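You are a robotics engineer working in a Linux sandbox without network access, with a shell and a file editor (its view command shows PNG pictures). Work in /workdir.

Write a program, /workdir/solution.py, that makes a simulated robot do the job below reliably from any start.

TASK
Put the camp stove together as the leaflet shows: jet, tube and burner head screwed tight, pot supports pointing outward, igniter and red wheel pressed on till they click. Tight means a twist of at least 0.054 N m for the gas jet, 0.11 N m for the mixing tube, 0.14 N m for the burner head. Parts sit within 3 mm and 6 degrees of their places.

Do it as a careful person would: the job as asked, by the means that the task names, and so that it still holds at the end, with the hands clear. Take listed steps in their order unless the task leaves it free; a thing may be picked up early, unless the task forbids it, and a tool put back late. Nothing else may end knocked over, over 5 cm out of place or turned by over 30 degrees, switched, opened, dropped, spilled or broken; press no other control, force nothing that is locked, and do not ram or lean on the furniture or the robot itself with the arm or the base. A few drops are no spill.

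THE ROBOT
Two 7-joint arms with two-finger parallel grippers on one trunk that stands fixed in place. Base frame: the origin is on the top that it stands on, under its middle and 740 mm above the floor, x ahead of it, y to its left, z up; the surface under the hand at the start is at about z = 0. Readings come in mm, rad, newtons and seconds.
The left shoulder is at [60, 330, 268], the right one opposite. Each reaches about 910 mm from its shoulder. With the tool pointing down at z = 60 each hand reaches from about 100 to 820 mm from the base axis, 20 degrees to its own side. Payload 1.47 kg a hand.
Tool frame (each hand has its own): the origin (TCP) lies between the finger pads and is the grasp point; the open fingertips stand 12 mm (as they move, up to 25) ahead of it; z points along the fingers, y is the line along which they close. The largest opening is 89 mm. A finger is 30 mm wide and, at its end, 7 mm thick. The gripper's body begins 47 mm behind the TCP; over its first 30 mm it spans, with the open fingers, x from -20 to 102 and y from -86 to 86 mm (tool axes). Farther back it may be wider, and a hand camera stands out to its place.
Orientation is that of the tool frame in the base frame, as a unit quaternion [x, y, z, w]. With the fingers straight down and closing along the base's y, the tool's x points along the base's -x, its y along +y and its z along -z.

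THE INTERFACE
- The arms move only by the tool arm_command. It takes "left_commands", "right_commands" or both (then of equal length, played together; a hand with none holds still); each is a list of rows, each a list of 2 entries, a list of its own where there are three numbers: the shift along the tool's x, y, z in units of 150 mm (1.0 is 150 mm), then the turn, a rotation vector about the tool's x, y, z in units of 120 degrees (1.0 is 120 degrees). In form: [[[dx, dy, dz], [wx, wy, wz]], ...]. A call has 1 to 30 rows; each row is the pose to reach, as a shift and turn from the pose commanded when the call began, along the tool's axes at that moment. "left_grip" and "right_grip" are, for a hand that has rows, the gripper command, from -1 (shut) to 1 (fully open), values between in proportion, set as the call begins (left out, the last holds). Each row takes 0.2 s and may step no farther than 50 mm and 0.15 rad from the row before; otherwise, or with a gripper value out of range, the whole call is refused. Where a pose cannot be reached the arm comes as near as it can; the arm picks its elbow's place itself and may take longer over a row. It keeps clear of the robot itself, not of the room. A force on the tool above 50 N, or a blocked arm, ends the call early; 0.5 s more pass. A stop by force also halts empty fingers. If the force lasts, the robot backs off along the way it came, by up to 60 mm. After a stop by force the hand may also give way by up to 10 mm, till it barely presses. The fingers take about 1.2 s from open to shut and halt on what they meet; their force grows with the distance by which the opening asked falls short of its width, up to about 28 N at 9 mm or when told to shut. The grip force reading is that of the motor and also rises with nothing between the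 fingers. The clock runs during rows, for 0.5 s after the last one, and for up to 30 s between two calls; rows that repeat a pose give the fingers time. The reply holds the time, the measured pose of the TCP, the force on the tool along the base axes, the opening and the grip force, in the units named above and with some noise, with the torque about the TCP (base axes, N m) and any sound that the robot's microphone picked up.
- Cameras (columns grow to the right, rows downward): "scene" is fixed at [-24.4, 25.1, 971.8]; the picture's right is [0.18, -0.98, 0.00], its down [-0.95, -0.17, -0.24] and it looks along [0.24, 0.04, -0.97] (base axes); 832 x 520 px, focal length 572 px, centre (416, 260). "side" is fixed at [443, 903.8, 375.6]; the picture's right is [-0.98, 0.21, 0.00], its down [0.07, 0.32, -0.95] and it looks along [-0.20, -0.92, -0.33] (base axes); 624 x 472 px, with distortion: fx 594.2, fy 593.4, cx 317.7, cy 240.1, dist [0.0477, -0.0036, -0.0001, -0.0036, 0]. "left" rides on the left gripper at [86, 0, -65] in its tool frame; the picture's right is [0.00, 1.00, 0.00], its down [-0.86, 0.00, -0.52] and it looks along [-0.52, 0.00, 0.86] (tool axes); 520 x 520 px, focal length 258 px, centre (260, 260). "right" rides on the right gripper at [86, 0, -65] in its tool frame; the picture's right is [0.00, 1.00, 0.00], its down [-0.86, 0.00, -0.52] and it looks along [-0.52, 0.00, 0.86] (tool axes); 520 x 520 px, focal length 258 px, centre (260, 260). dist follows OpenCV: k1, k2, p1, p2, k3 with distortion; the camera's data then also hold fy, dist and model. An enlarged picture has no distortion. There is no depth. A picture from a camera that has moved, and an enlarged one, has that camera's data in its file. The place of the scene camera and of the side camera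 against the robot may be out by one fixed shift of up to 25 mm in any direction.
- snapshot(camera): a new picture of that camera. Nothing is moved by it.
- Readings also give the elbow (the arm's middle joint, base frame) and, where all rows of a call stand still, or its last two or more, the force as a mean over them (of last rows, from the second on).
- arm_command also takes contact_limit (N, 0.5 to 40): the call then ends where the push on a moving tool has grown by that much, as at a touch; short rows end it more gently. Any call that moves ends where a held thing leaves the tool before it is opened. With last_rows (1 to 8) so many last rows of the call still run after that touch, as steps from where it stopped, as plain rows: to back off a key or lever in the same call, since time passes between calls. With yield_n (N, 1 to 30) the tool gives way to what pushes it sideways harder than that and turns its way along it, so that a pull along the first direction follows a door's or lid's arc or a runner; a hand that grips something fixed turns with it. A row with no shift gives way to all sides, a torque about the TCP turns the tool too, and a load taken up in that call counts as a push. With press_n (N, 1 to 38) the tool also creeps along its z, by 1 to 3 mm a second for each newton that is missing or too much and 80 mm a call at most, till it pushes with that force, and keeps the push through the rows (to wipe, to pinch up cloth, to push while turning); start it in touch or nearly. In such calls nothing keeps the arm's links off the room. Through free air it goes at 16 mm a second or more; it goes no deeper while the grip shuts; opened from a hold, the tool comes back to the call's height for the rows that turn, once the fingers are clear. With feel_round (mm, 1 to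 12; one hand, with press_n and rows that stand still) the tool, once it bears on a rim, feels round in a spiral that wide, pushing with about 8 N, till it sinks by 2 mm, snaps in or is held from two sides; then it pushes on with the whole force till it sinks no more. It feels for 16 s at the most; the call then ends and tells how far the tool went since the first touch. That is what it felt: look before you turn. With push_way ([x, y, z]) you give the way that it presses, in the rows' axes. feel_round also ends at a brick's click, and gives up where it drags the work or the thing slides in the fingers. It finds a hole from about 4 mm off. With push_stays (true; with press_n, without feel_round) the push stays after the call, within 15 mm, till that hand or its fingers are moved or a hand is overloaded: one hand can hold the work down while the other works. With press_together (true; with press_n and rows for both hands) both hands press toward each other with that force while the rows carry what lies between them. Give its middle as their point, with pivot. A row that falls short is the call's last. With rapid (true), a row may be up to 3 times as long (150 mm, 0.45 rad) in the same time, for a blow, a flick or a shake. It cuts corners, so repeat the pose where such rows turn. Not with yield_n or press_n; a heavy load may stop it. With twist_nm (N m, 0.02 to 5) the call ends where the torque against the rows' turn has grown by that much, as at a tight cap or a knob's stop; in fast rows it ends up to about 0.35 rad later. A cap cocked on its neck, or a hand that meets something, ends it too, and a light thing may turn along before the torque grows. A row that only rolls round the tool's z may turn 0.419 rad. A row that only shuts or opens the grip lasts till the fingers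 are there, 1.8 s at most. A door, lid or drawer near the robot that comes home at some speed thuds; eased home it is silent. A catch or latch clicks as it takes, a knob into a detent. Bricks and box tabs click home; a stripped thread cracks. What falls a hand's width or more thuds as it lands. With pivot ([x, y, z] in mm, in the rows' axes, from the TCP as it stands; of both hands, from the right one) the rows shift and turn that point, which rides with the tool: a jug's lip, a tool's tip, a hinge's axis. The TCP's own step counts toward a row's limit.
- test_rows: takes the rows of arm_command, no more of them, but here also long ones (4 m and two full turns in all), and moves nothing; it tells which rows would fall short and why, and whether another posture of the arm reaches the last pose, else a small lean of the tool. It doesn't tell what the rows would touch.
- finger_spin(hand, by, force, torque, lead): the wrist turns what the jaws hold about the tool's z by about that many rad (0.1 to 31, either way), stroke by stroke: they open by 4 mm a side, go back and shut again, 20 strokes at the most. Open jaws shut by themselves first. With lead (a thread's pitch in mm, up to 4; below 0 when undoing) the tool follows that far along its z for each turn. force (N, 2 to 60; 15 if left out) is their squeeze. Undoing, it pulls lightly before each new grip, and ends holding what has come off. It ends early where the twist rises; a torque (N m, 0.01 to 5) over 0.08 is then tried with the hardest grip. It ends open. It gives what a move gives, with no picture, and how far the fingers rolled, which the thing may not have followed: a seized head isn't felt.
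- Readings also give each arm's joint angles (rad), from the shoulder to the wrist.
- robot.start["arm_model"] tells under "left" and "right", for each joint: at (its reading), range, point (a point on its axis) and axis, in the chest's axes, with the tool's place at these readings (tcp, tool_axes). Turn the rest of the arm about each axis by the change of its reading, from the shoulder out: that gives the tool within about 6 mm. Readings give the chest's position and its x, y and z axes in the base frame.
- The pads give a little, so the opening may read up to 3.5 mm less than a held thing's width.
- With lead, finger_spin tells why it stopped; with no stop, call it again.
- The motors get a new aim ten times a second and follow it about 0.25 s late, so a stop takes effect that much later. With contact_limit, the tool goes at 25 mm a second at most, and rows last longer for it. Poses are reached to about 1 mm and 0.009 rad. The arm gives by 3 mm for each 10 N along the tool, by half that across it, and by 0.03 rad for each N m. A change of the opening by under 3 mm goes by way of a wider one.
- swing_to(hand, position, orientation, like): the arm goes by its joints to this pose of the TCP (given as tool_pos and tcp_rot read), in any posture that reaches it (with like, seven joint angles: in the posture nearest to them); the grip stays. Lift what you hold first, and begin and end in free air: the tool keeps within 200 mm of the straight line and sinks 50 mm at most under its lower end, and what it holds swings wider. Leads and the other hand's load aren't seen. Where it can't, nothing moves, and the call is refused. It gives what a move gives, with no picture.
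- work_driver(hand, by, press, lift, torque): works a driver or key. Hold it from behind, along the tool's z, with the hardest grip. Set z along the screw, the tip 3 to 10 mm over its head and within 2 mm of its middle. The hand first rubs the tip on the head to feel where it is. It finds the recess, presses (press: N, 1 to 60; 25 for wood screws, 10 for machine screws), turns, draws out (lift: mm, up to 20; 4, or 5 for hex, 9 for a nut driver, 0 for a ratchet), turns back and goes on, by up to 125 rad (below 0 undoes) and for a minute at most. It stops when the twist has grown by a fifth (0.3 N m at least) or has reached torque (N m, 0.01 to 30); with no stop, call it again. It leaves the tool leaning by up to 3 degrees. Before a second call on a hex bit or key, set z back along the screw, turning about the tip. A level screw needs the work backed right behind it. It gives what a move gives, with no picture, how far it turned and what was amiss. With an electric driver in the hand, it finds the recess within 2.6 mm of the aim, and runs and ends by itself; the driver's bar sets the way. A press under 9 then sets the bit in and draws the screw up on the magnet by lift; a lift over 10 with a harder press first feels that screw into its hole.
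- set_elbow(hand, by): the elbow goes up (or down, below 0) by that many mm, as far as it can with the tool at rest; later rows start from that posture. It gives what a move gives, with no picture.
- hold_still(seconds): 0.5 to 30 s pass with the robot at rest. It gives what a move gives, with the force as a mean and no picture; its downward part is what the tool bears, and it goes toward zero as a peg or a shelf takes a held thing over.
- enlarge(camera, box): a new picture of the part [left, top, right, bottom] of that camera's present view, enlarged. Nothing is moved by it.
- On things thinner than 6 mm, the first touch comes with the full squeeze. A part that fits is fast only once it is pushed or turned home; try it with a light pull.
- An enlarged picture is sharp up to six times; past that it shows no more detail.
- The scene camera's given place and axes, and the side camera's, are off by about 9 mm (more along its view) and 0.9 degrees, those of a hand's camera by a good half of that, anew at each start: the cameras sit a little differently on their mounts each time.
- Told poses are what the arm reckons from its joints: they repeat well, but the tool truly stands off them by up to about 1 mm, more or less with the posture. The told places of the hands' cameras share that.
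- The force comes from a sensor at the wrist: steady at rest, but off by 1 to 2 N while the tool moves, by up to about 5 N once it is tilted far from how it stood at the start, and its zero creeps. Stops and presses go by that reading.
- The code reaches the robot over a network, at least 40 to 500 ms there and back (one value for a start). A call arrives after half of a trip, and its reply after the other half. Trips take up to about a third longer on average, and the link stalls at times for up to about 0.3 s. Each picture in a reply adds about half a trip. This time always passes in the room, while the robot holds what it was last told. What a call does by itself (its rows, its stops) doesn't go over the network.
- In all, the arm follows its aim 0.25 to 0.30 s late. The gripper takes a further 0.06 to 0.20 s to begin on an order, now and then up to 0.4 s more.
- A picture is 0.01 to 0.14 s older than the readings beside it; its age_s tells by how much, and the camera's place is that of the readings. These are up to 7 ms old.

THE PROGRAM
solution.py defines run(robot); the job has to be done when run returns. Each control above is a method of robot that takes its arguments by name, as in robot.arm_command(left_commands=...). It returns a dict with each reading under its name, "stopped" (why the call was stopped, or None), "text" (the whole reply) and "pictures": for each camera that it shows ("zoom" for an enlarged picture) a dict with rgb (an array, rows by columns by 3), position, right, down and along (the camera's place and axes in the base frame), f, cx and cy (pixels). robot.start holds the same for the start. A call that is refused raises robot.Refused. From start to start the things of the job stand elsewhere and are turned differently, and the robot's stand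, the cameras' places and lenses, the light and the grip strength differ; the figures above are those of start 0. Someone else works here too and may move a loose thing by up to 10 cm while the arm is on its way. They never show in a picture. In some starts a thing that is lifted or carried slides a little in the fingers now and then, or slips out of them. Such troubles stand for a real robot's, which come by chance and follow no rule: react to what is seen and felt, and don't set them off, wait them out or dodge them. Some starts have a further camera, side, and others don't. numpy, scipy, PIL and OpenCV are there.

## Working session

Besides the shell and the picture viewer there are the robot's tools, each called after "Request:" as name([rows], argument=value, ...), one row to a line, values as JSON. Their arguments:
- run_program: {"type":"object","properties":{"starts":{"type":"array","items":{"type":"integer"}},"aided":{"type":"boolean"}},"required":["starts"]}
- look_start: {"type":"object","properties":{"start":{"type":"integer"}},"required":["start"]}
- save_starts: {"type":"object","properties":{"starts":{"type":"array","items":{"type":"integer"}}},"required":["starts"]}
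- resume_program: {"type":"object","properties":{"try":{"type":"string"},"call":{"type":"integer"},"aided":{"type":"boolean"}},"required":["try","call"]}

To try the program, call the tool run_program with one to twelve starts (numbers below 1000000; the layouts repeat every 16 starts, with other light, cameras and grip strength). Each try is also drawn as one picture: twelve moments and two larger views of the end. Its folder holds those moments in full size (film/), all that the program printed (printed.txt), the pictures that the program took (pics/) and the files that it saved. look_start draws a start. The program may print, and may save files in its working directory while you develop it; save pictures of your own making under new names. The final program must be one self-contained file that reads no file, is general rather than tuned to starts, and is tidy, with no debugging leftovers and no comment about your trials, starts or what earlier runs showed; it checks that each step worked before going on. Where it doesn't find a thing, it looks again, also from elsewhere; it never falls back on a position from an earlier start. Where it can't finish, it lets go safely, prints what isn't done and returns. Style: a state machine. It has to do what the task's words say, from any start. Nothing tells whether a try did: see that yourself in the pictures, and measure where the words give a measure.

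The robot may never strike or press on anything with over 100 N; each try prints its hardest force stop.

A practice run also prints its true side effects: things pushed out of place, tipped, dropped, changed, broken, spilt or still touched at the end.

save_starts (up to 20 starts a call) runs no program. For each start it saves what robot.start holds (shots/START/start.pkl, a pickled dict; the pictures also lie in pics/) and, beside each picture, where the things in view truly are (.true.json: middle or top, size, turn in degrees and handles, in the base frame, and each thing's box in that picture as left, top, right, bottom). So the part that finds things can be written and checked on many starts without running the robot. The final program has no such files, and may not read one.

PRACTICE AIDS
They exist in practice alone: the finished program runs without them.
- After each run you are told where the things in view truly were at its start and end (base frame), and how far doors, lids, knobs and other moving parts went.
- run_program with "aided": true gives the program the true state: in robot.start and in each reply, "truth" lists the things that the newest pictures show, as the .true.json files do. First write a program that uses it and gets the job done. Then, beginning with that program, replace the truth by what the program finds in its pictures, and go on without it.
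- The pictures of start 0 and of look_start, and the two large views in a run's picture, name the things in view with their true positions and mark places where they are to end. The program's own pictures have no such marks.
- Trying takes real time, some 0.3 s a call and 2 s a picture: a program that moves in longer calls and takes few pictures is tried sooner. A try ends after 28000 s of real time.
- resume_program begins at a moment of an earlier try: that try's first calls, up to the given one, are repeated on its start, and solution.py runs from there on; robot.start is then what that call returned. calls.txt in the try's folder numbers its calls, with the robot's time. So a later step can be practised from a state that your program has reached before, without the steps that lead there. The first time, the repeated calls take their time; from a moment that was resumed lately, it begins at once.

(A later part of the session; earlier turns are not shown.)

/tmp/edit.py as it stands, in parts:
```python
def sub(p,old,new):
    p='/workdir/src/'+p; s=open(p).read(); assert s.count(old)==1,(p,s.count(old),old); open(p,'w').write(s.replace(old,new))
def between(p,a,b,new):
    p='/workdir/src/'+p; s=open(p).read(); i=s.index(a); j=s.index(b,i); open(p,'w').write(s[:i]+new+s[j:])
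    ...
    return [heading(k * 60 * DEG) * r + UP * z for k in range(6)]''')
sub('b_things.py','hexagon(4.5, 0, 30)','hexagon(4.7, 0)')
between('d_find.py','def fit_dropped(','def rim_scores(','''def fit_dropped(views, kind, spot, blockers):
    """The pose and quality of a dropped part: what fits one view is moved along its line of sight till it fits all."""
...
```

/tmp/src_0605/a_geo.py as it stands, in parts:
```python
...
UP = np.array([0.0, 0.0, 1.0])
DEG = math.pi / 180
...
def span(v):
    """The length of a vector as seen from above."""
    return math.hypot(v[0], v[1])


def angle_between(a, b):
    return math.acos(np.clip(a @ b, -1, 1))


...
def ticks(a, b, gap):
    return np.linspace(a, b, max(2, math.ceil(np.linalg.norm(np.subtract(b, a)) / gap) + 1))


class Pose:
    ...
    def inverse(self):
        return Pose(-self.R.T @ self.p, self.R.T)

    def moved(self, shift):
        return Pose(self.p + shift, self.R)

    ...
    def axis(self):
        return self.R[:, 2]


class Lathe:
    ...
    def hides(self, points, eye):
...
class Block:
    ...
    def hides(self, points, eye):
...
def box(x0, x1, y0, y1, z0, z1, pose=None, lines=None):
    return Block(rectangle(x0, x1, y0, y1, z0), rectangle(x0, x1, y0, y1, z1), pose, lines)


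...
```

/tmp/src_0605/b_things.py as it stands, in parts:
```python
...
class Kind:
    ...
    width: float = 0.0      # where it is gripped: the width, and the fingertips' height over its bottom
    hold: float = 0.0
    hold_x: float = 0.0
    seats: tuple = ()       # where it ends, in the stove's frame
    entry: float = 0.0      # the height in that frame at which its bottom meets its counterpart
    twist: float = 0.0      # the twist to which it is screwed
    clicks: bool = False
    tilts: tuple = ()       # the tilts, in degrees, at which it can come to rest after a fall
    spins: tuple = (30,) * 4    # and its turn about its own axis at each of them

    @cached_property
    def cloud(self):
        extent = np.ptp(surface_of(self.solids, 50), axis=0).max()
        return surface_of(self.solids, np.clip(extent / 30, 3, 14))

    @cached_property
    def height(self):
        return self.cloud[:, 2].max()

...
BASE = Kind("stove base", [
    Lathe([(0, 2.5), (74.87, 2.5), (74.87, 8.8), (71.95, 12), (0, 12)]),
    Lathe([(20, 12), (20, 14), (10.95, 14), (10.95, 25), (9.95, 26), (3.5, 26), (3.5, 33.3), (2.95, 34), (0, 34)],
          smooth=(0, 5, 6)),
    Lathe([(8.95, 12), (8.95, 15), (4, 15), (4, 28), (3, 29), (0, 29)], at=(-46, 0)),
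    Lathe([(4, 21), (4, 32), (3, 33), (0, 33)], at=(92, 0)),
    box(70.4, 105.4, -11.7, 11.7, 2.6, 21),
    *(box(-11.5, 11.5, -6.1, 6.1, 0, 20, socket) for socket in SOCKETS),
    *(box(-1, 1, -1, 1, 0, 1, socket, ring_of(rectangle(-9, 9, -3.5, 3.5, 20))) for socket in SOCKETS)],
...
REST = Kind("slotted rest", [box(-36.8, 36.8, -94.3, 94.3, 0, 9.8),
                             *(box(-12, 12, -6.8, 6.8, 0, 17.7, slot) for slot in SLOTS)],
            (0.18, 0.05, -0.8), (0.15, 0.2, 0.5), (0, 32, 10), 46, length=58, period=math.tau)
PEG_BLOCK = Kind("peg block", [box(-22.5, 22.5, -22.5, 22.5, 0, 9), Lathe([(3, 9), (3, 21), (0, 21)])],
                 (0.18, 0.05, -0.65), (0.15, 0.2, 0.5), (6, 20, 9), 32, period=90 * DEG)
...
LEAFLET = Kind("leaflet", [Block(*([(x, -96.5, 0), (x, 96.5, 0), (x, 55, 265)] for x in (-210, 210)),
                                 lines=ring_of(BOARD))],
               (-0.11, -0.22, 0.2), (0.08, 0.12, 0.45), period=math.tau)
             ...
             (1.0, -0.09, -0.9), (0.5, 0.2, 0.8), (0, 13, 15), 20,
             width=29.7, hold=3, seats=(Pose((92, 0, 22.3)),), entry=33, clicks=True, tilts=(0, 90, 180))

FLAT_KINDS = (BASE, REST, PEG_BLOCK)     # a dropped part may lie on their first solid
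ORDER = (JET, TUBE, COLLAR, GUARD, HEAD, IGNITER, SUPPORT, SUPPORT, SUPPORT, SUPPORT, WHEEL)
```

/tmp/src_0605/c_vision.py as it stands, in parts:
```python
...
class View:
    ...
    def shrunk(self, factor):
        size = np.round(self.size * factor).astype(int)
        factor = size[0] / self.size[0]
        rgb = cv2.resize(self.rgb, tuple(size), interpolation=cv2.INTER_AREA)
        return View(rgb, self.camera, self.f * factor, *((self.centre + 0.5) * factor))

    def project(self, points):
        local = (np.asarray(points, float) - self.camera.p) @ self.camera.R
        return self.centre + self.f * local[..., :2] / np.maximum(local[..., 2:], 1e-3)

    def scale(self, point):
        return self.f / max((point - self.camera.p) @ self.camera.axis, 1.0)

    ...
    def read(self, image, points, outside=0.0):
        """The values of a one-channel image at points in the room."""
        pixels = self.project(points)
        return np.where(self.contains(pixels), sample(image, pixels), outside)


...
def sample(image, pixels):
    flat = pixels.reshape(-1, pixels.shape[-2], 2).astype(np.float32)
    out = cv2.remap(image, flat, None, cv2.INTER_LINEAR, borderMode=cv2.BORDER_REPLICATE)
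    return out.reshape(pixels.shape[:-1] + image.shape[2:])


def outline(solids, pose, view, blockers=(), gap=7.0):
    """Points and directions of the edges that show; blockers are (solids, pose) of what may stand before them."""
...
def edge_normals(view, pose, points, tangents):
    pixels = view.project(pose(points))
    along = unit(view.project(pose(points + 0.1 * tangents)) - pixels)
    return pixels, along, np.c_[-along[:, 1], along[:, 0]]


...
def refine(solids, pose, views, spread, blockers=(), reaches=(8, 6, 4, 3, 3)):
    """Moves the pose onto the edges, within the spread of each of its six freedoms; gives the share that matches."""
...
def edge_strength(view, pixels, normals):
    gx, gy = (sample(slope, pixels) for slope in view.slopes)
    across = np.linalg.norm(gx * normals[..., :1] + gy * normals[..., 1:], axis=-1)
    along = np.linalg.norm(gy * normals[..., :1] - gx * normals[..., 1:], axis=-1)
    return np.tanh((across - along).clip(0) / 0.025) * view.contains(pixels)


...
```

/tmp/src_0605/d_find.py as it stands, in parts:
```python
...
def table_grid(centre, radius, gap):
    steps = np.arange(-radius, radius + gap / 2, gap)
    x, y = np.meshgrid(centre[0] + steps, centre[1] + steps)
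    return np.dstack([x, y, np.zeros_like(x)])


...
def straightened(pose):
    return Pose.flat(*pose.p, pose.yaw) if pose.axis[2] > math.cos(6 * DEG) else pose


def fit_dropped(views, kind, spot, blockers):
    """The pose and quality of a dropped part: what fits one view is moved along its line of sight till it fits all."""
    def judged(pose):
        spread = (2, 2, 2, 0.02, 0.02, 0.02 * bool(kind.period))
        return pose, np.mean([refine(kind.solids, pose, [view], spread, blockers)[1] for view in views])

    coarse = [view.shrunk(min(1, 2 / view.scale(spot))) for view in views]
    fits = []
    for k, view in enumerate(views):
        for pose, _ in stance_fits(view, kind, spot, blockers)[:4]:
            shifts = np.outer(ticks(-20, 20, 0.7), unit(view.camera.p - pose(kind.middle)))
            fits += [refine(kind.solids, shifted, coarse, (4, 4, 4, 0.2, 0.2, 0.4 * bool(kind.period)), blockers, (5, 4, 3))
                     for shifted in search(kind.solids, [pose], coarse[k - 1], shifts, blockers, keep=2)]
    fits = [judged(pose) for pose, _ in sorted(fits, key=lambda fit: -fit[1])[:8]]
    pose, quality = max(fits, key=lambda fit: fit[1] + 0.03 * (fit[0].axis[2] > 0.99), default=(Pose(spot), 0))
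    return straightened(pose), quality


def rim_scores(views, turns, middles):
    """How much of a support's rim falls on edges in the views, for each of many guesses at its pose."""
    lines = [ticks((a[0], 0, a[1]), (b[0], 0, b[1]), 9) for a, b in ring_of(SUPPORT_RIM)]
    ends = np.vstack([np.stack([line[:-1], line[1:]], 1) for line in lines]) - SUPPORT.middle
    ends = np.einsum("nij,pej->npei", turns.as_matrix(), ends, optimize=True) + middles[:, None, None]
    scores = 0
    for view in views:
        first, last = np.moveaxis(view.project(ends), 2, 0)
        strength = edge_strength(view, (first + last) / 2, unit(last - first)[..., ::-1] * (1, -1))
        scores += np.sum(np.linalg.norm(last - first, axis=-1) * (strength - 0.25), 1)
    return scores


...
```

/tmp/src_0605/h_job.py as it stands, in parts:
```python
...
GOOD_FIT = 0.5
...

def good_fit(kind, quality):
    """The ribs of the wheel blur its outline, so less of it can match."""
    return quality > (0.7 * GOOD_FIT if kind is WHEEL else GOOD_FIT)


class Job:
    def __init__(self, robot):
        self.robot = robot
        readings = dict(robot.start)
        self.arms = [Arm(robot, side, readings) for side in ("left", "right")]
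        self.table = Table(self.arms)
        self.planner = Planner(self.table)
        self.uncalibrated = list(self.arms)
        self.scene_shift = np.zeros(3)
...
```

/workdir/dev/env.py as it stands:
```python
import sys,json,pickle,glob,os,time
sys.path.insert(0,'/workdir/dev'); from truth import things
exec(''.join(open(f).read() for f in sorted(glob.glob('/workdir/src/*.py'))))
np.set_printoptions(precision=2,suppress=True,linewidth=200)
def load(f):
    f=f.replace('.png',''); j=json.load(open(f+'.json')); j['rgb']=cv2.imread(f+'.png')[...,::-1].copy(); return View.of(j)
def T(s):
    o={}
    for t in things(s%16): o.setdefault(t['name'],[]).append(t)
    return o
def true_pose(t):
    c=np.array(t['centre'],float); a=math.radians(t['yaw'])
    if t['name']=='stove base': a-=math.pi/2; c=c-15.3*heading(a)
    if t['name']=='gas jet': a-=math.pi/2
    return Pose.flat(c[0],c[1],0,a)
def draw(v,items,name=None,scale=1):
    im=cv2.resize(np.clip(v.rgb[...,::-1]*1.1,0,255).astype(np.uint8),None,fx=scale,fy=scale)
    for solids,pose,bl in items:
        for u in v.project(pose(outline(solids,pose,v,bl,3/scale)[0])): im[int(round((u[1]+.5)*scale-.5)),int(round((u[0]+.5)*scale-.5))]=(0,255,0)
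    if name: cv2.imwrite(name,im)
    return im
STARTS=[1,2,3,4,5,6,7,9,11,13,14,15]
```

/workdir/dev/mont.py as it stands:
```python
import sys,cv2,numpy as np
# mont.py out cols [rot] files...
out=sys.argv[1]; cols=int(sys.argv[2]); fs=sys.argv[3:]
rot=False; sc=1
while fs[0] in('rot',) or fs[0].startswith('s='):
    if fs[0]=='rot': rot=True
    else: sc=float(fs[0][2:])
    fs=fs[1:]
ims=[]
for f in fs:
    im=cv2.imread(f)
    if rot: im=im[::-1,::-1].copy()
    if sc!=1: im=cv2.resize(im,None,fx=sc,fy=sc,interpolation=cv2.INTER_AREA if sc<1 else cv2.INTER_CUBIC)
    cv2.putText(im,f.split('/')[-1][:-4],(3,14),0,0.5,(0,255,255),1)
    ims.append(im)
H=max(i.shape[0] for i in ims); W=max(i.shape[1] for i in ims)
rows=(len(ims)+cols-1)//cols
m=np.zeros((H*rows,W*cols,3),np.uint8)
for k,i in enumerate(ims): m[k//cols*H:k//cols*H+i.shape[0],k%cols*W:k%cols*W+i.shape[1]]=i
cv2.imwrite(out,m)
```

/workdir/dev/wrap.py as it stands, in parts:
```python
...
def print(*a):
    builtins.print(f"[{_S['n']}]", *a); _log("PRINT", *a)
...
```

```bash
cd /workdir; export OMP_NUM_THREADS=1 OPENBLAS_NUM_THREADS=1
cat > dev/sl.py <<'EOF'
exec(open('/workdir/dev/env.py').read())
KINDS={k.name:k for k in [BASE,REST,PEG_BLOCK,LEAFLET,*ORDER]}
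NAMES=["leaflet","stove base","slotted rest","peg block","burner head","wind guard","valve wheel","air collar","mixing tube","igniter","gas jet"]+["pot support"]*4
def study(s,c):
    d=pickle.load(open(f'/workdir/runs/032_start{s}/study{c}.pkl','rb'))
    views=[View(rgb,Pose(p,R),f,cx,cy) for rgb,p,R,f,cx,cy in d['views']]
    th=[(KINDS[t[0]],Pose(t[1],t[2])) for i,t in enumerate(d['things']) if t and i!=d['me']]
    kind=KINDS[NAMES[d['me']]]
    tr=[x for x in d['truth'] if x['name']==kind.name][0]
    return views,th,kind,d['point'],tr
EOF
cat > /tmp/t.py <<'EOF'
exec(open('/workdir/dev/sl.py').read())
ims=[]
for s,c in ((2010,133),(2010,235),(2008,66)):
    views,th,kind,spot,tr=study(s,c)
    b=[p for k,p in th if k is BASE][0]
    print(b.inverse()(spot))
    row=[]
    for v in views:
        im=draw(v,[(BASE.solids,b,[])])
        for pt,col in (((110,0,12),(0,0,255)),((120,0,12),(0,0,255)),((130,0,12),(0,0,255)),((92,20,12),(255,0,0)),((92,-20,12),(255,255,0)),((40,0,12),(255,0,255)),((60,0,12),(255,0,255))):
            u=v.project(b(pt)); cv2.circle(im,tuple(int(x) for x in u),3,col,-1)
        row.append(cv2.resize(im,(400,400)))
    ims.append(np.hstack(row))
cv2.imwrite('/tmp/a.png',np.vstack(ims))
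EOF
python3 /tmp/t.py
```

```text
[88.79 16.75  7.81]
[ 82.71 -12.1    7.78]
[ 7.1  35.16 19.88]
```

View /tmp/a.png

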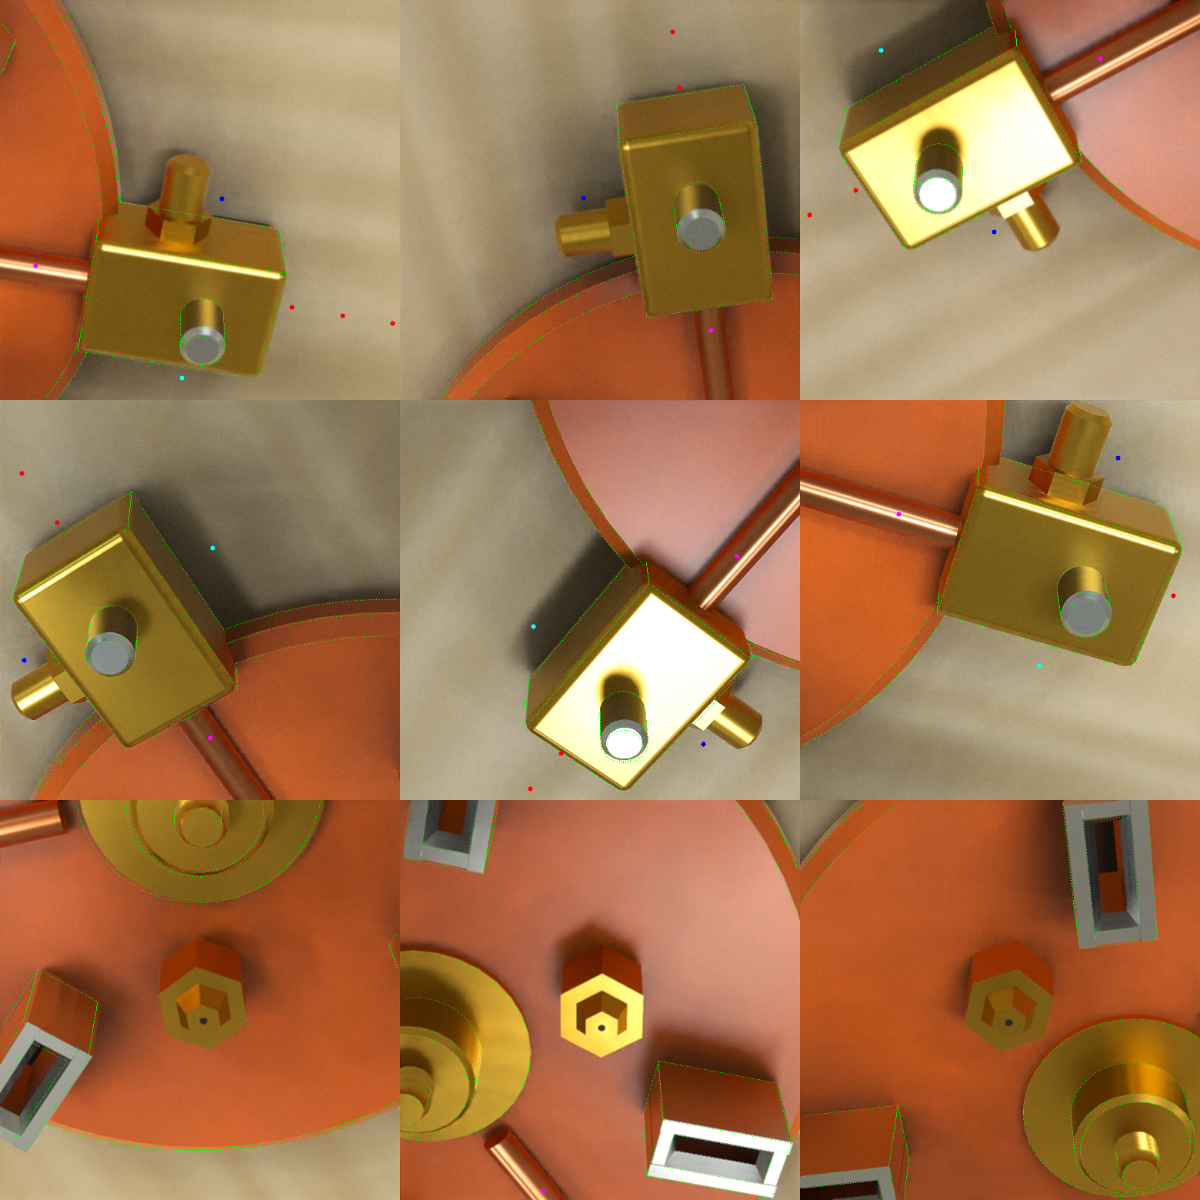

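```bash
cd /workdir; export OMP_NUM_THREADS=1 OPENBLAS_NUM_THREADS=1
cat /tmp/e.py - > /tmp/edit.py <<'EOF'
sub('b_things.py','''    box(70.4, 105.4, -11.7, 11.7, 2.6, 21),
''','''    box(70.4, 105.4, -11.7, 11.7, 2.6, 21), box(80, 90, 11.7, 28, 7, 16, lines=[]), box(23, 70.4, -2.5, 2.5, 12, 16.5, lines=[]),
''')
between('d_find.py','def fit_dropped(','def rim_scores(','''def sunk_share(points, others):
    """The share of a part's points that lie under the table or inside the base, the rest or the peg block."""
    raised = points + 2.5 * UP
    inside = [solid.hides(pose.inverse()(raised), UP * 1e5) for solids, pose in others
              if any(solids is kind.solids for kind in FLAT_KINDS) for solid in solids]
    return np.any([raised[:, 2] < 0, *inside], 0).mean()


def joint_search(views, kind, stances, radius):
    """For each stance, the score and pose of the place within a radius at which its outline suits all views best."""
    gap = radius / 16
    views = [view.shrunk(min(1, 1.1 / (gap * view.scale(stances[0].p)))) for view in views]
    shifts = np.vstack([table_grid((0, 0), radius, gap).reshape(-1, 3) + UP * z for z in ticks(-9, 15, gap)])
    half = 24
    offsets = table_grid((0, 0), half, 1)[..., None, :2]
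    for stance in stances:
        pose, scores = stance.moved(8 * UP), 0
        for view in views:
            points, tangents = outline(kind.solids, pose, view, gap=2.5)
            pick = np.linspace(0, len(points) - 1, min(len(points), 70)).astype(int)
            if len(pick):
                pixels, _, normals = edge_normals(view, pose, points[pick], tangents[pick])
                matches = edge_strength(view, pixels + offsets, normals).mean(-1).astype(np.float32)
                scores += sample(matches, view.project(pose(kind.middle) + shifts) - view.project(pose(kind.middle)) + half)
        yield np.max(scores), pose.moved(shifts[np.argmax(scores)])


def fit_dropped(views, kind, spot, others):
    """The pose and quality of a dropped part. If none of its usual stances fits, it may lean against something."""
    def judged(pose):
        spread = (2, 2, 2, 0.02, 0.02, 0.02 * bool(kind.period))
        shares = [refine(kind.solids, pose, [view], spread, others)[1] for view in views]
        return pose, np.mean(shares) - sunk_share(pose(kind.cloud), others)

    coarse = [view.shrunk(min(1, 2 / view.scale(spot))) for view in views]
    fits = []
    for ways in (zip(kind.tilts, kind.spins), product(range(15, 180, 15), [30])):
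        if all(quality < kind.clarity + 0.08 for _, quality in fits):
            stances = [stance for tilt, spin in ways for stance in kind.stances(spot, tilt, spin)]
            found = sorted(joint_search(views, kind, stances, 10 + kind.size / 2),
                           key=lambda item: sunk_share(item[1](kind.cloud), others) - item[0])
            rough = [refine(kind.solids, pose, coarse, (4, 4, 4, 0.2, 0.2, 0.4 * bool(kind.period)), others, (6, 5, 4, 3))
                     for _, pose in found[:16]]
            fits += [judged(pose) for pose, _ in sorted(rough, key=lambda fit: -fit[1])[:6]]
    pose, quality = max(fits, key=lambda fit: fit[1] + 0.03 * (fit[0].axis[2] > 0.99))
    return straightened(pose), quality


''')
sub('b_things.py','''    spins: tuple = (30,) * 4    # and its turn about its own axis at each of them
''','''    spins: tuple = (30,) * 4    # and its turn about its own axis at each of them
    clarity: float = 0.6    # the share of its outline that has to match, once it has dropped
''')
sub('b_things.py','''entry=33, clicks=True, tilts=(0, 90, 180))''','''entry=33, clicks=True, tilts=(0, 90, 180), clarity=0.42)''')
EOF
python3 /tmp/edit.py
cat > dev/t_fit.py <<'EOF'
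exec(open('/workdir/dev/sl.py').read())
for a in sys.argv[1:]:
    s,c=a.split(':')
    views,th,kind,spot,tr=study(s,c)
    others=[(k.solids,p) for k,p in th if k is not LEAFLET and span(p.p-spot)<140]
    t=time.time(); pose,q=fit_dropped(views,kind,spot,others); t=time.time()-t
    mid=pose((0,0,tr['size'][2]/2))
    print(a,kind.name,f"q={q:.2f} sunk={sunk_share(pose(kind.cloud),others):.2f} t={t:.1f} spot-err={span(spot-np.array(tr['centre'])):.0f} err={(mid-np.array(tr['centre'])).round(1)} tilt={angle_between(pose.axis,UP)/DEG:.0f}/{tr['tilt']}",flush=True)
    cv2.imwrite(f'/tmp/fit_{s}_{c}.png',np.hstack([cv2.resize(draw(v,[(kind.solids,pose,others)]),(300,300),interpolation=cv2.INTER_AREA) for v in views]))
EOF
(timeout 170 python3 dev/t_fit.py 2001:66 2002:95 2002:146 2005:115 2005:155 2005:217 2006:66 2006:101 2006:161 2009:67 > /tmp/o1 2>&1 &
timeout 170 python3 dev/t_fit.py 2008:66 2008:178 2010:63 2010:100 2011:92 2011:173 2012:67 2012:138 2010:133 > /tmp/o2 2>&1; wait); cat /tmp/o1 /tmp/o2
```

```text
2001:66 burner head q=0.94 sunk=0.00 t=6.0 spot-err=0 err=[-0.3 -0.1 -0.5] tilt=0/0
2002:95 igniter q=0.83 sunk=0.02 t=5.3 spot-err=3 err=[ 0.3  0.6 -0.4] tilt=90/90
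2002:146 igniter q=0.85 sunk=0.00 t=5.5 spot-err=25 err=[ 0.4  0.1 -0.3] tilt=82/82
2005:115 mixing tube q=0.36 sunk=0.00 t=48.5 spot-err=17 err=[ 0.3 -4.  -2.5] tilt=91/90
2005:155 mixing tube q=0.76 sunk=0.00 t=5.4 spot-err=16 err=[-0.6 -0.5 -0.5] tilt=91/90
2005:217 mixing tube q=0.37 sunk=0.00 t=43.7 spot-err=5 err=[ 4.2 -0.8 -0.7] tilt=92/90
2006:66 valve wheel q=0.66 sunk=0.00 t=2.9 spot-err=2 err=[-0.  -0.1 -0.2] tilt=90/90
2006:101 valve wheel q=0.71 sunk=0.00 t=2.4 spot-err=0 err=[-0.2  0.2  0.8] tilt=0/0
2006:161 valve wheel q=0.55 sunk=0.00 t=26.1 spot-err=1 err=[-0.5  0.  -0.8] tilt=179/180
2008:66 gas jet q=0.87 sunk=0.00 t=8.0 spot-err=0 err=[ 0.2  0.4 -0.1] tilt=0/0
2008:178 gas jet q=0.91 sunk=0.00 t=6.1 spot-err=3 err=[-0.3  0.1  1.8] tilt=89/90
2010:63 gas jet q=0.83 sunk=0.00 t=28.4 spot-err=1 err=[0.8 0.5 0.3] tilt=92/90
2010:100 gas jet q=0.91 sunk=0.00 t=6.8 spot-err=2 err=[1.1 0.6 0.4] tilt=0/0
2011:92 igniter q=0.82 sunk=0.00 t=5.3 spot-err=3 err=[ 0.6  0.  -1.2] tilt=90/90
2011:173 igniter q=0.84 sunk=0.00 t=5.3 spot-err=45 err=[-1.   0.8 -0.3] tilt=89/90
2012:67 wind guard q=0.94 sunk=0.00 t=0.3 spot-err=0 err=[ 0.3 -0.3 -0.7] tilt=0/0
2012:138 wind guard q=0.90 sunk=0.00 t=45.5 spot-err=3 err=[ 1.1 -0.8 -0.2] tilt=26/27
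2010:133 gas jet q=0.24 sunk=0.01 t=28.0 spot-err=521 err=[-418.5  307.1   12.6] tilt=121/137
```

```bash
cd /workdir; export OMP_NUM_THREADS=1 OPENBLAS_NUM_THREADS=1
(timeout 100 python3 dev/t_fit.py 2009:67 > /tmp/o1 2>&1 & timeout 100 python3 dev/t_fit.py 2006:249 > /tmp/o2 2>&1; wait); cat /tmp/o1 /tmp/o2
python3 dev/mont.py /tmp/a.png 1 s=1 /tmp/fit_2005_115.png /tmp/fit_2005_217.png /tmp/fit_2009_67.png /tmp/fit_2006_249.png
```

```text
2009:67 air collar q=0.72 sunk=0.00 t=32.6 spot-err=4 err=[ 0.4 -0.  -0.7] tilt=145/35
2006:249 valve wheel q=0.29 sunk=0.00 t=30.6 spot-err=361 err=[-86.7 358.4  22.5] tilt=90/90
```

View /tmp/a.png

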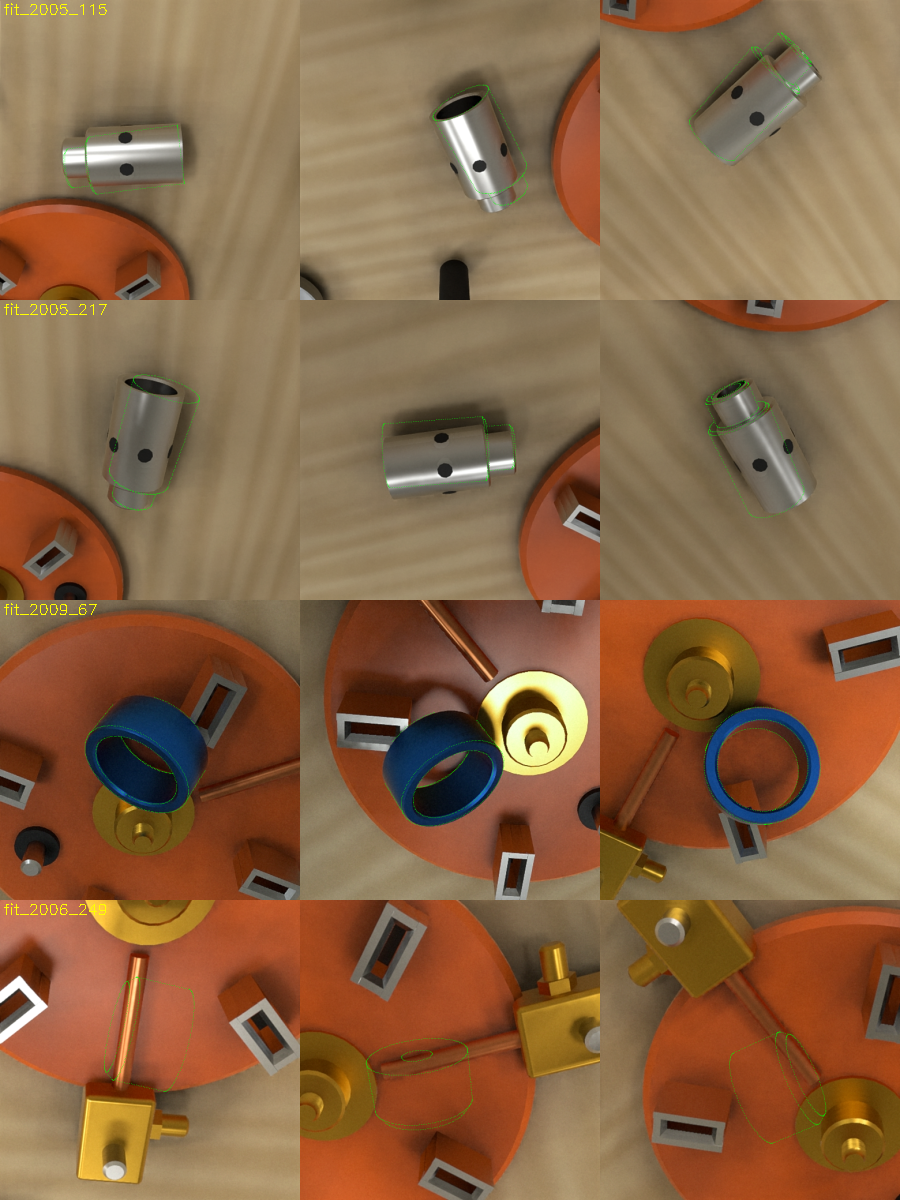

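```bash
cd /workdir; export OMP_NUM_THREADS=1 OPENBLAS_NUM_THREADS=1
cat /tmp/e.py - > /tmp/edit.py <<'EOF'
between('d_find.py','def joint_search(','def rim_scores(','''def joint_search(views, kind, poses, radius, others):
    """Each pose moved, within a radius, to where its outline suits all views best; the likeliest first."""
    gap, half, rise = radius / 16, 24, min(radius, 12)
    views = [view.shrunk(min(1, 1.1 / (gap * view.scale(poses[0].p)))) for view in views]
    shifts = np.vstack([table_grid((0, 0), radius, gap).reshape(-1, 3) + UP * z for z in ticks(-rise, rise, gap)])
    offsets = table_grid((0, 0), half, 1)[..., None, :2]
    found = []
    for pose in poses:
        middle, scores = pose(kind.middle), 0
        for view in views:
            points, tangents = outline(kind.solids, pose, view, gap=2.5)
            pick = np.linspace(0, len(points) - 1, min(len(points), 70)).astype(int)
            if len(pick):
                pixels, _, normals = edge_normals(view, pose, points[pick], tangents[pick])
                matches = edge_strength(view, pixels + offsets, normals).mean(-1).astype(np.float32)
                scores += sample(matches, view.project(middle + shifts[None]) - view.project(middle) + half)[0]
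        pose = pose.moved(shifts[np.argmax(scores)])
        found.append((np.max(scores) - sunk_share(pose(kind.cloud), others), pose))
    return [pose for _, pose in sorted(found, key=lambda item: -item[0])]


def fit_dropped(views, kind, spot, others):
    """The pose and quality of a dropped part. If none of its usual stances fits, it may lean against something."""
    def judged(pose):
        spread = (2, 2, 2, 0.02, 0.02, 0.02 * bool(kind.period))
        shares = [refine(kind.solids, pose, [view], spread, others)[1] for view in views]
        return pose, np.mean(shares) - sunk_share(pose(kind.cloud), others)

    coarse = [view.shrunk(min(1, 2 / view.scale(spot))) for view in views]
    fits = []
    for ways in (zip(kind.tilts, kind.spins), product(range(15, min(max(kind.tilts) + 20, 180), 15), [30])):
        if all(quality < 0.68 * kind.clarity for _, quality in fits):
            poses = [stance.moved(10 * UP) for tilt, spin in ways for stance in kind.stances(spot, tilt, spin)]
            poses = joint_search(views, kind, poses, 10 + kind.size / 2, others)[:24]
            rough = [refine(kind.solids, pose, coarse, (4, 4, 4, 0.2, 0.2, 0.4 * bool(kind.period)), others, (6, 5, 4, 3))
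                     for pose in poses[:8] + joint_search(views, kind, poses, 9, others)[:8]]
            fits += [judged(pose) for pose, _ in sorted(rough, key=lambda fit: -fit[1])[:6]]
    pose, quality = max(fits, key=lambda fit: fit[1] + 0.03 * (fit[0].axis[2] > 0.99))
    return straightened(pose), quality


''')
sub('b_things.py','''    clarity: float = 0.6    # the share of its outline that has to match, once it has dropped
''','''    clarity: float = 1.0    # how much of its outline can match at best; ribs blur it
''')
sub('b_things.py','clarity=0.42','clarity=0.7')
between('h_job.py','def good_fit(','class Job:','''def good_fit(kind, quality):
    return quality > GOOD_FIT * kind.clarity


''')
EOF
python3 /tmp/edit.py
(timeout 100 python3 dev/t_fit.py 2005:115 2005:217 2005:155 2002:146 2006:161 > /tmp/o1 2>&1 & timeout 100 python3 dev/t_fit.py 2010:63 2009:67 2006:66 2008:66 2001:66 > /tmp/o2 2>&1; wait); cat /tmp/o1 /tmp/o2
grep -n "refused" runs/032_start2006/log.txt | cut -c1-420 | head -8;  grep -n "refused" runs/032_start2008/log.txt | cut -c1-420 | head
```

```text
Traceback (most recent call last):
  File "/workdir/dev/t_fit.py", line 6, in <module>
    t=time.time(); pose,q=fit_dropped(views,kind,spot,others); t=time.time()-t
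                          ~~~~~~~~~~~^^^^^^^^^^^^^^^^^^^^^^^^
  File "<string>", line 698, in fit_dropped
  File "<string>", line 678, in joint_search
  File "<string>", line 442, in sample
cv2.error: OpenCV(4.12.0) /io/opencv/modules/imgproc/src/imgwarp.cpp:1713: error: (-215:Assertion failed) dst.cols < SHRT_MAX && dst.rows < SHRT_MAX && src.cols < SHRT_MAX && src.rows < SHRT_MAX in function 'remap'

Traceback (most recent call last):
  File "/workdir/dev/t_fit.py", line 6, in <module>
    t=time.time(); pose,q=fit_dropped(views,kind,spot,others); t=time.time()-t
                          ~~~~~~~~~~~^^^^^^^^^^^^^^^^^^^^^^^^
  File "<string>", line 698, in fit_dropped
  File "<string>", line 678, in joint_search
  File "<string>", line 442, in sample
cv2.error: OpenCV(4.12.0) /io/opencv/modules/imgproc/src/imgwarp.cpp:1713: error: (-215:Assertion failed) dst.cols < SHRT_MAX && dst.rows < SHRT_MAX && src.cols < SHRT_MAX && src.rows < SHRT_MAX in function 'remap'

257:PRINT carry: swing_to was refused: it found no way there; nothing moved
264:PRINT carry: swing_to was refused: it found no way there; nothing moved
271:PRINT carry: swing_to was refused: it found no way there; nothing moved
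278:PRINT carry: swing_to was refused: it found no way there; nothing moved
285:PRINT carry: swing_to was refused: it found no way there; nothing moved
292:PRINT carry: swing_to was refused: it found no way there; nothing moved
299:PRINT carry: swing_to was refused: it found no way there; nothing moved
306:PRINT carry: swing_to was refused: it found no way there; nothing moved
```

```bash
cd /workdir; export OMP_NUM_THREADS=1 OPENBLAS_NUM_THREADS=1
cat /tmp/e.py - > /tmp/edit.py <<'EOF'
sub('d_find.py','''    shifts = np.vstack([table_grid((0, 0), radius, gap).reshape(-1, 3) + UP * z for z in ticks(-rise, rise, gap)])
''','''    shifts = np.array([table_grid((0, 0), radius, gap) + UP * z for z in ticks(-rise, rise, gap)])
''')
sub('d_find.py','view.project(middle + shifts[None]) - view.project(middle) + half)[0]','view.project(middle + shifts) - view.project(middle) + half)')
sub('d_find.py','pose = pose.moved(shifts[np.argmax(scores)])','pose = pose.moved(shifts.reshape(-1, 3)[np.argmax(scores)])')
EOF
python3 /tmp/edit.py
(timeout 100 python3 dev/t_fit.py 2005:115 2005:217 2005:155 2002:146 2006:161 > /tmp/o1 2>&1 & timeout 100 python3 dev/t_fit.py 2010:63 2009:67 2006:66 2008:66 2001:66 > /tmp/o2 2>&1; wait); cat /tmp/o1 /tmp/o2
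sed -n 100,135p runs/032_start2006/log.txt | cut -c1-260; echo ...; sed -n 245,275p runs/032_start2006/log.txt | cut -c1-300
```

```text
2005:115 mixing tube q=0.88 sunk=0.00 t=6.6 spot-err=17 err=[-0.8  0.2 -0.6] tilt=89/90
2005:217 mixing tube q=0.82 sunk=0.00 t=7.0 spot-err=5 err=[-0.3  0.  -0.4] tilt=90/90
2005:155 mixing tube q=0.85 sunk=0.00 t=7.1 spot-err=16 err=[-0.7  0.3 -0.6] tilt=90/90
2002:146 igniter q=0.85 sunk=0.00 t=7.2 spot-err=25 err=[ 0.4  0.1 -0.4] tilt=82/82
2006:161 valve wheel q=0.48 sunk=0.00 t=5.0 spot-err=1 err=[-0.3  0.1 -0.9] tilt=178/180
2010:63 gas jet q=0.67 sunk=0.00 t=31.2 spot-err=1 err=[0.9 0.4 0.1] tilt=93/90
2009:67 air collar q=0.84 sunk=0.00 t=25.7 spot-err=4 err=[-0.3 -0.2  0.2] tilt=35/35
2006:66 valve wheel q=0.66 sunk=0.00 t=6.0 spot-err=2 err=[-0.  -0.1 -0.2] tilt=90/90
2008:66 gas jet q=0.85 sunk=0.00 t=8.7 spot-err=0 err=[ 0.2  0.4 -0. ] tilt=0/0
2001:66 burner head q=0.94 sunk=0.00 t=7.2 spot-err=0 err=[-0.4 -0.1 -0.5] tilt=0/0
   [66] fit valve wheel STUDY q=0.67 mid=[ 382.1 -229.8   26.8] tilt=90 ERR=[ 0.1  0.2 -0.2]
   (cpu 2.3)
== AIM valve wheel effort=5
   pick valve wheel right cost=18.2 p=[ 374.7 -242.8   41.9] r=327 roll=-135 lean=20 push=[]
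  67 t=110 r arm_c comma=1 p=[ 383.1 -230.8  180.2] yaw=-93 tilt=0.4 F=[ 0.   0.  -0.1] Tz=-0.010 w=88.8 j7=97 j3=30  
  68 t=111 r swing  p=[ 367.6 -255.6  179.9] yaw=-120 tilt=20.0 F=[ 0.   0.2 -0.7] Tz=-0.020 w=88.8 j7=109 j3=1  
  69 t=112 r arm_c comma=3 grip=-0.02 p=[ 367.6 -255.9   82.7] yaw=-120 tilt=20.0 F=[-0.2  0.3 -0.3] Tz=-0.020 w=43.5 j7=95 j3=-3  
   (cpu 0.1)
== GRASP valve wheel effort=6
  70 t=113 r arm_c comma=1 p=[ 370.  -251.4   67.5] yaw=-120 tilt=19.9 F=[-0.1  0.1 -0.4] Tz=0.010 w=43.5 j7=91 j3=-4  
  71 t=115 r arm_c comma=3 conta=5 p=[ 374.9 -243.2   41.8] yaw=-120 tilt=19.9 F=[ 0.1  0.2 -0.4] Tz=0.000 w=43.5 j7=79 j3=-6  
  72 t=117 r arm_c comma=1 grip=-1.0 p=[ 376.8 -244.    43.1] yaw=-120 tilt=20.1 F=[ 3.3 -1.7  0.4] Tz=0.030 w=29.7 j7=79 j3=-6  
  73 t=119 r arm_c comma=5 p=[ 374.7 -242.9   72. ] yaw=-120 tilt=19.9 F=[ 0.1  0.  -0.4] Tz=-0.020 w=29.7 j7=93 j3=-3  
  74 t=120 r arm_c comma=1 p=[ 374.6 -242.9   71.9] yaw=-120 tilt=19.9 F=[ 0.1 -0.2 -0.6] Tz=-0.010 w=29.7 j7=93 j3=-3  
   [75] fit valve wheel q=0.58 p=[ 386.5 -222.1   55.6] yaw=-29.9 tilt=89.9 moved=[ 0.2  0.2 -0.1] ERR=[ 0.2 -0.7  0.6]
   (cpu 0.1)
== CARRY valve wheel effort=7
  76 t=125 r arm_c comma=5 p=[ 374.2 -243.3  295.7] yaw=-120 tilt=19.9 F=[ 0.1 -0.3 -0.5] Tz=-0.010 w=29.7 j7=118 j3=1  
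  77 t=131 r swing  p=[ 643.  -305.9  296. ] yaw=100 tilt=70.2 F=[ 0.1  0.  -0.6] Tz=0.000 w=29.7 j7=-118 j3=3  
  78 t=133 r arm_c comma=6 p=[ 642.6 -305.6   61.4] yaw=100 tilt=70.2 F=[ 0.   0.4 -0.6] Tz=-0.010 w=29.7 j7=-136 j3=1  
  79 t=134 r arm_c comma=1 p=[ 642.7 -305.9   61.8] yaw=100 tilt=70.2 F=[ 0.   0.1 -0.5] Tz=0.000 w=29.7 j7=-136 j3=1  
   [80] fit valve wheel q=0.61 p=[ 639.6 -289.9   37.3] yaw=129.8 tilt=0.7 moved=[-0.  -0.3 -0.2] ERR=[-0.3  0.1  0. ]
   (cpu 2.8)
== LOWER valve wheel effort=8
  81 t=135 r arm_c comma=1 p=[ 642.9 -305.7   61.4] yaw=101 tilt=70.2 F=[ 0.   0.  -0.7] Tz=-0.010 w=29.7 j7=-136 j3=1  
  82 t=137 r arm_c comma=7 conta=5 p=[ 642.8 -305.8   30.3] yaw=101 tilt=70.2 F=[ 0.2  0.2 -0.6] Tz=0.010 w=29.7 j7=-137 j3=1  
  83 t=138 r arm_c comma=1 p=[ 642.7 -305.7   28.5] yaw=101 tilt=70.2 F=[ 0.5  0.  -0.5] Tz=0.060 w=29.7 j7=-137 j3=1  
  84 t=140 r arm_c comma=2 p=[ 643.8 -306.2   28.5] yaw=101 tilt=70.2 F=[-0.1  0.  -0.5] Tz=-0.020 w=29.7 j7=-137 j3=1  
  85 t=141 r arm_c comma=2 p=[ 643.8 -306.2   28.5] yaw=101 tilt=70.2 F=[ 0.1  0.  -0.3] Tz=0.010 w=29.7 j7=-137 j3=1  
  86 t=142 r arm_c comma=4 conta=4 p=[ 643.9 -306.2   25.2] yaw=101 tilt=70.2 F=[-0.2  0.1  0.1] Tz=0.010 w=29.7 j7=-137 j3=2 stopped in row 4 (right hand): the force on the tool changed by as much as was asked; the  
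  87 t=144 r arm_c comma=1 grip=-0.15 p=[ 643.  -305.6   25.1] yaw=101 tilt=70.2 F=[ 0.1  0.2 -0.5] Tz=0.010 w=37.5 j7=-137 j3=2  
  88 t=145 r arm_c comma=3 p=[ 650.6 -344.1   39.6] yaw=101 tilt=70.3 F=[ 0.   0.3 -0.5] Tz=-0.010 w=37.5 j7=-134 j3=2  
   (cpu 0.0)
== NEXT valve wheel effort=9
   (cpu 0.0)
== APPROACH valve wheel effort=10
...
== GRASP valve wheel effort=8
  164 t=254 r arm_c comma=1 p=[461.4 -47.9  50.1] yaw=-129 tilt=35.2 F=[ 0.3  0.1 -0.5] Tz=-0.010 w=44.1 j7=58 j3=-23  
  165 t=256 r arm_c comma=3 conta=5 p=[470.  -36.8  28.9] yaw=-129 tilt=35.1 F=[ 0.2  0.2 -0.1] Tz=-0.030 w=44.1 j7=56 j3=-25  
  166 t=258 r arm_c comma=1 grip=-1.0 p=[470.1 -36.7  29.2] yaw=-129 tilt=35.2 F=[0.2 0.2 0. ] Tz=-0.010 w=29.7 j7=56 j3=-25  
  167 t=260 r arm_c comma=6 p=[470.4 -36.6  59.3] yaw=-129 tilt=35.2 F=[-0.1  0.4 -0.9] Tz=-0.040 w=29.7 j7=64 j3=-23  
  168 t=261 r arm_c comma=1 p=[470.5 -36.5  59.3] yaw=-129 tilt=35.2 F=[ 0.   0.2 -0.7] Tz=-0.020 w=29.7 j7=64 j3=-23  
   [169] fit valve wheel q=0.61 p=[472.5 -33.2  48.4] yaw=150.0 tilt=179.5 moved=[-1.9 -1.7  1.3] ERR=[-2.6 -2.2  0.6]
   (cpu 0.1)
== CARRY valve wheel effort=9
  170 t=266 r arm_c comma=6 p=[469.8 -38.  293.3] yaw=-129 tilt=34.9 F=[ 0.   0.5 -0.6] Tz=-0.040 w=29.7 j7=153 j3=-14  
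  171 swing_to REFUSED it found no way there; nothing moved {'hand': 'right', 'position': [642.8169190798586, -309.79298491145516, 293.56158371891945], 'orientation': [0.5265407845183631, 0.6275068715971333, 0.3686878264946124, -0.4393850417707053], 'like': [-0.35808497413856005, 0.7760058499837723,
   (cpu 3.2)
PRINT carry: swing_to was refused: it found no way there; nothing moved
== RECOVER valve wheel effort=10
  172 t=267 r arm_c comma=1 p=[469.8 -37.6 293.4] yaw=-129 tilt=35.0 F=[ 0.1  0.3 -0.7] Tz=-0.040 w=29.7 j7=153 j3=-14  
   (cpu 0.0)
== CARRY valve wheel effort=11
  173 swing_to REFUSED it found no way there; nothing moved {'hand': 'right', 'position': [612.8169190798586, -249.79298491145516, 293.623584156201], 'orientation': [0.5265407845183631, 0.6275068715971333, 0.3686878264946124, -0.4393850417707053], 'like': [-0.26987315840594556, 0.5728965271622373, -
   (cpu 2.9)
PRINT carry: swing_to was refused: it found no way there; nothing moved
== RECOVER valve wheel effort=12
  174 t=271 r arm_c comma=1 p=[469.8 -37.6 293.4] yaw=-129 tilt=35.0 F=[ 0.2  0.4 -0.7] Tz=-0.040 w=29.7 j7=153 j3=-14  
   (cpu 0.0)
== CARRY valve wheel effort=13
  175 swing_to REFUSED it found no way there; nothing moved {'hand': 'right', 'position': [642.8169190798586, -369.79298491145516, 293.623584156201], 'orientation': [0.5265407845183631, 0.6275068715971333, 0.3686878264946124, -0.4393850417707053], 'like': [-0.4519299548428949, 0.9176526735010457, -0
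   (cpu 2.7)
PRINT carry: swing_to was refused: it found no way there; nothing moved
== RECOVER valve wheel effort=14
  176 t=275 r arm_c comma=1 p=[469.8 -37.6 293.4] yaw=-129 tilt=35.0 F=[ 0.   0.3 -0.7] Tz=-0.050 w=29.7 j7=153 j3=-14  
   (cpu 0.0)
== CARRY valve wheel effort=15
```

```bash
cd /workdir; grep -h "^PRINT" runs/032_start*/log.txt | sed 's/[0-9.]\+/#/g' | cut -c1-150 | sort | uniq -c | sort -rn | head -20; grep -n -B3 -A1 "REFUSED" runs/032_start20{01,02,03,05,07,08,09,10,11,12,15}/log.txt | grep -E "REFUSED|==" | cut -c1-230 | head -20; grep -n -B9 "fell short" runs/032_start2012/log.txt | cut -c1-220 | head -40
```

```text
     28 PRINT DROPPED
     20 PRINT carry: swing_to was refused: it found no way there; nothing moved
     12 PRINT RECOVERED pot support
      8 PRINT approach: swing_to was refused: it found no way there; nothing moved
      5 PRINT grasp: the fingers didn't shut on the igniter
      5 PRINT aim: no grip on the gas jet is within reach
      4 PRINT the burner head isn't where it was
      3 PRINT the igniter isn't where it was
      3 PRINT grasp: the fingers met something on the way to the gas jet
      3 PRINT first pot support
      3 PRINT aim: the arm fell short
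      2 PRINT the air collar isn't where it was
      2 PRINT hand_over: the fingers didn't shut on the pot support
      2 PRINT grasp: the fingers didn't shut on the pot support
      2 PRINT first igniter
      2 PRINT first gas jet
      2 PRINT approach: the arm fell short
      2 PRINT aim: no grip on the igniter is within reach
      2 PRINT RECOVERED valve wheel
      2 PRINT RECOVERED gas jet
runs/032_start2009/log.txt-189-== NEXT air collar effort=35
runs/032_start2009/log.txt-191-== APPROACH air collar effort=36
runs/032_start2009/log.txt:192:  138 swing_to REFUSED it found no way there; nothing moved {'hand': 'right', 'position': [-77.74653820898908, -22.33571766811781, 200.0], 'orientation': [-0.37556823525815836, 0.9267947457042863, 5.
runs/032_start2009/log.txt-198-== NEXT air collar effort=38
runs/032_start2009/log.txt-200-== APPROACH air collar effort=39
runs/032_start2009/log.txt:201:  140 swing_to REFUSED it found no way there; nothing moved {'hand': 'left', 'position': [-77.74653820898911, -22.33571766811781, 200.0], 'orientation': [0.9999302820742166, -0.011808090064769414, -7
runs/032_start2009/log.txt-207-== NEXT air collar effort=41
runs/032_start2009/log.txt-209-== APPROACH air collar effort=42
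runs/032_start2009/log.txt:210:  142 swing_to REFUSED it found no way there; nothing moved {'hand': 'left', 'position': [-66.82308311100589, 5.604900233466708, 200.0], 'orientation': [0.9867895475798468, 0.16200737263211604, 9.920
runs/032_start2009/log.txt-216-== NEXT air collar effort=44
runs/032_start2009/log.txt-218-== APPROACH air collar effort=45
runs/032_start2009/log.txt:219:  144 swing_to REFUSED it found no way there; nothing moved {'hand': 'left', 'position': [-55.89962801302268, 33.54551813505117, 200.0], 'orientation': [0.9436657120218681, 0.3309003232912608, 2.0261
runs/032_start2009/log.txt-225-== NEXT air collar effort=47
runs/032_start2009/log.txt-227-== APPROACH air collar effort=48
runs/032_start2009/log.txt:228:  146 swing_to REFUSED it found no way there; nothing moved {'hand': 'right', 'position': [-65.48760349877108, -49.71670595872945, 200.0], 'orientation': [-0.5307987285301828, 0.8474979113783947, 5.1
runs/032_start2011/log.txt-334-== NEXT igniter effort=43
runs/032_start2011/log.txt-336-== APPROACH igniter effort=44
runs/032_start2011/log.txt:337:  226 swing_to REFUSED it found no way there; nothing moved {'hand': 'left', 'position': [-38.24456048444078, 5.037011926294326, 200.0], 'orientation': [0.929845215672363, 0.36795091369803196, 2.2530
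runs/032_start2011/log.txt-343-== NEXT igniter effort=46
runs/032_start2011/log.txt-345-== APPROACH igniter effort=47
99-  65 t=91 r arm_c comma=5 p=[121.8 121.3 140. ] yaw=135 tilt=0.1 F=[-0.1 -0.1 -0.1] Tz=-0.010 w=88.8 j7=-52 j3=6  
100-  66 t=92 r arm_c comma=1 p=[121.8 121.3 140. ] yaw=135 tilt=0.1 F=[-0.2 -0.3  0. ] Tz=-0.010 w=88.8 j7=-52 j3=6  
101-   [67] fit wind guard STUDY q=0.95 mid=[130.3 180.7   6.5] tilt=0 ERR=[ 0.3 -0.3 -0.5]
102-   (cpu 1.0)
103-== AIM wind guard effort=5
104-   pick wind guard left cost=21.1 p=[130.3 180.1  26.7] r=166 roll=-25 lean=17 push=[]
105-  68 t=95 r arm_c comma=1 p=[121.8 121.3 140. ] yaw=135 tilt=0.1 F=[-0.2 -0.2  0.2] Tz=-0.010 w=88.8 j7=-52 j3=6  
106-  69 t=96 r arm_c comma=1 p=[121.8 121.3 140. ] yaw=135 tilt=0.1 F=[-0.3 -0.2  0.2] Tz=-0.010 w=88.8 j7=-52 j3=6  
107-   (cpu 0.7)
108:PRINT aim: the arm fell short
--
136-  85 t=110 r arm_c comma=5 p=[122.2 121.3 140. ] yaw=135 tilt=0.2 F=[-0.3 -0.3  0.5] Tz=0.010 w=88.8 j7=-52 j3=5  
137-  86 t=111 r arm_c comma=1 p=[122.2 121.3 140. ] yaw=135 tilt=0.2 F=[-0.3 -0.3  0.3] Tz=0.000 w=88.8 j7=-52 j3=5  
138-   [87] fit wind guard STUDY q=0.94 mid=[130.4 181.1   6.2] tilt=0 ERR=[ 0.4  0.1 -0.8]
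139-   (cpu 1.3)
140-== AIM wind guard effort=13
141-   pick wind guard left cost=21.1 p=[130.4 180.5  26.4] r=165 roll=-25 lean=17 push=[]
142-  88 t=114 r arm_c comma=1 p=[122.2 121.3 140. ] yaw=135 tilt=0.2 F=[-0.3 -0.4  0.2] Tz=0.000 w=88.8 j7=-52 j3=5  
143-  89 t=115 r arm_c comma=1 p=[122.2 121.3 140. ] yaw=135 tilt=0.2 F=[-0.5 -0.3  0.1] Tz=0.000 w=88.8 j7=-52 j3=5  
144-   (cpu 0.8)
145:PRINT aim: the arm fell short
```

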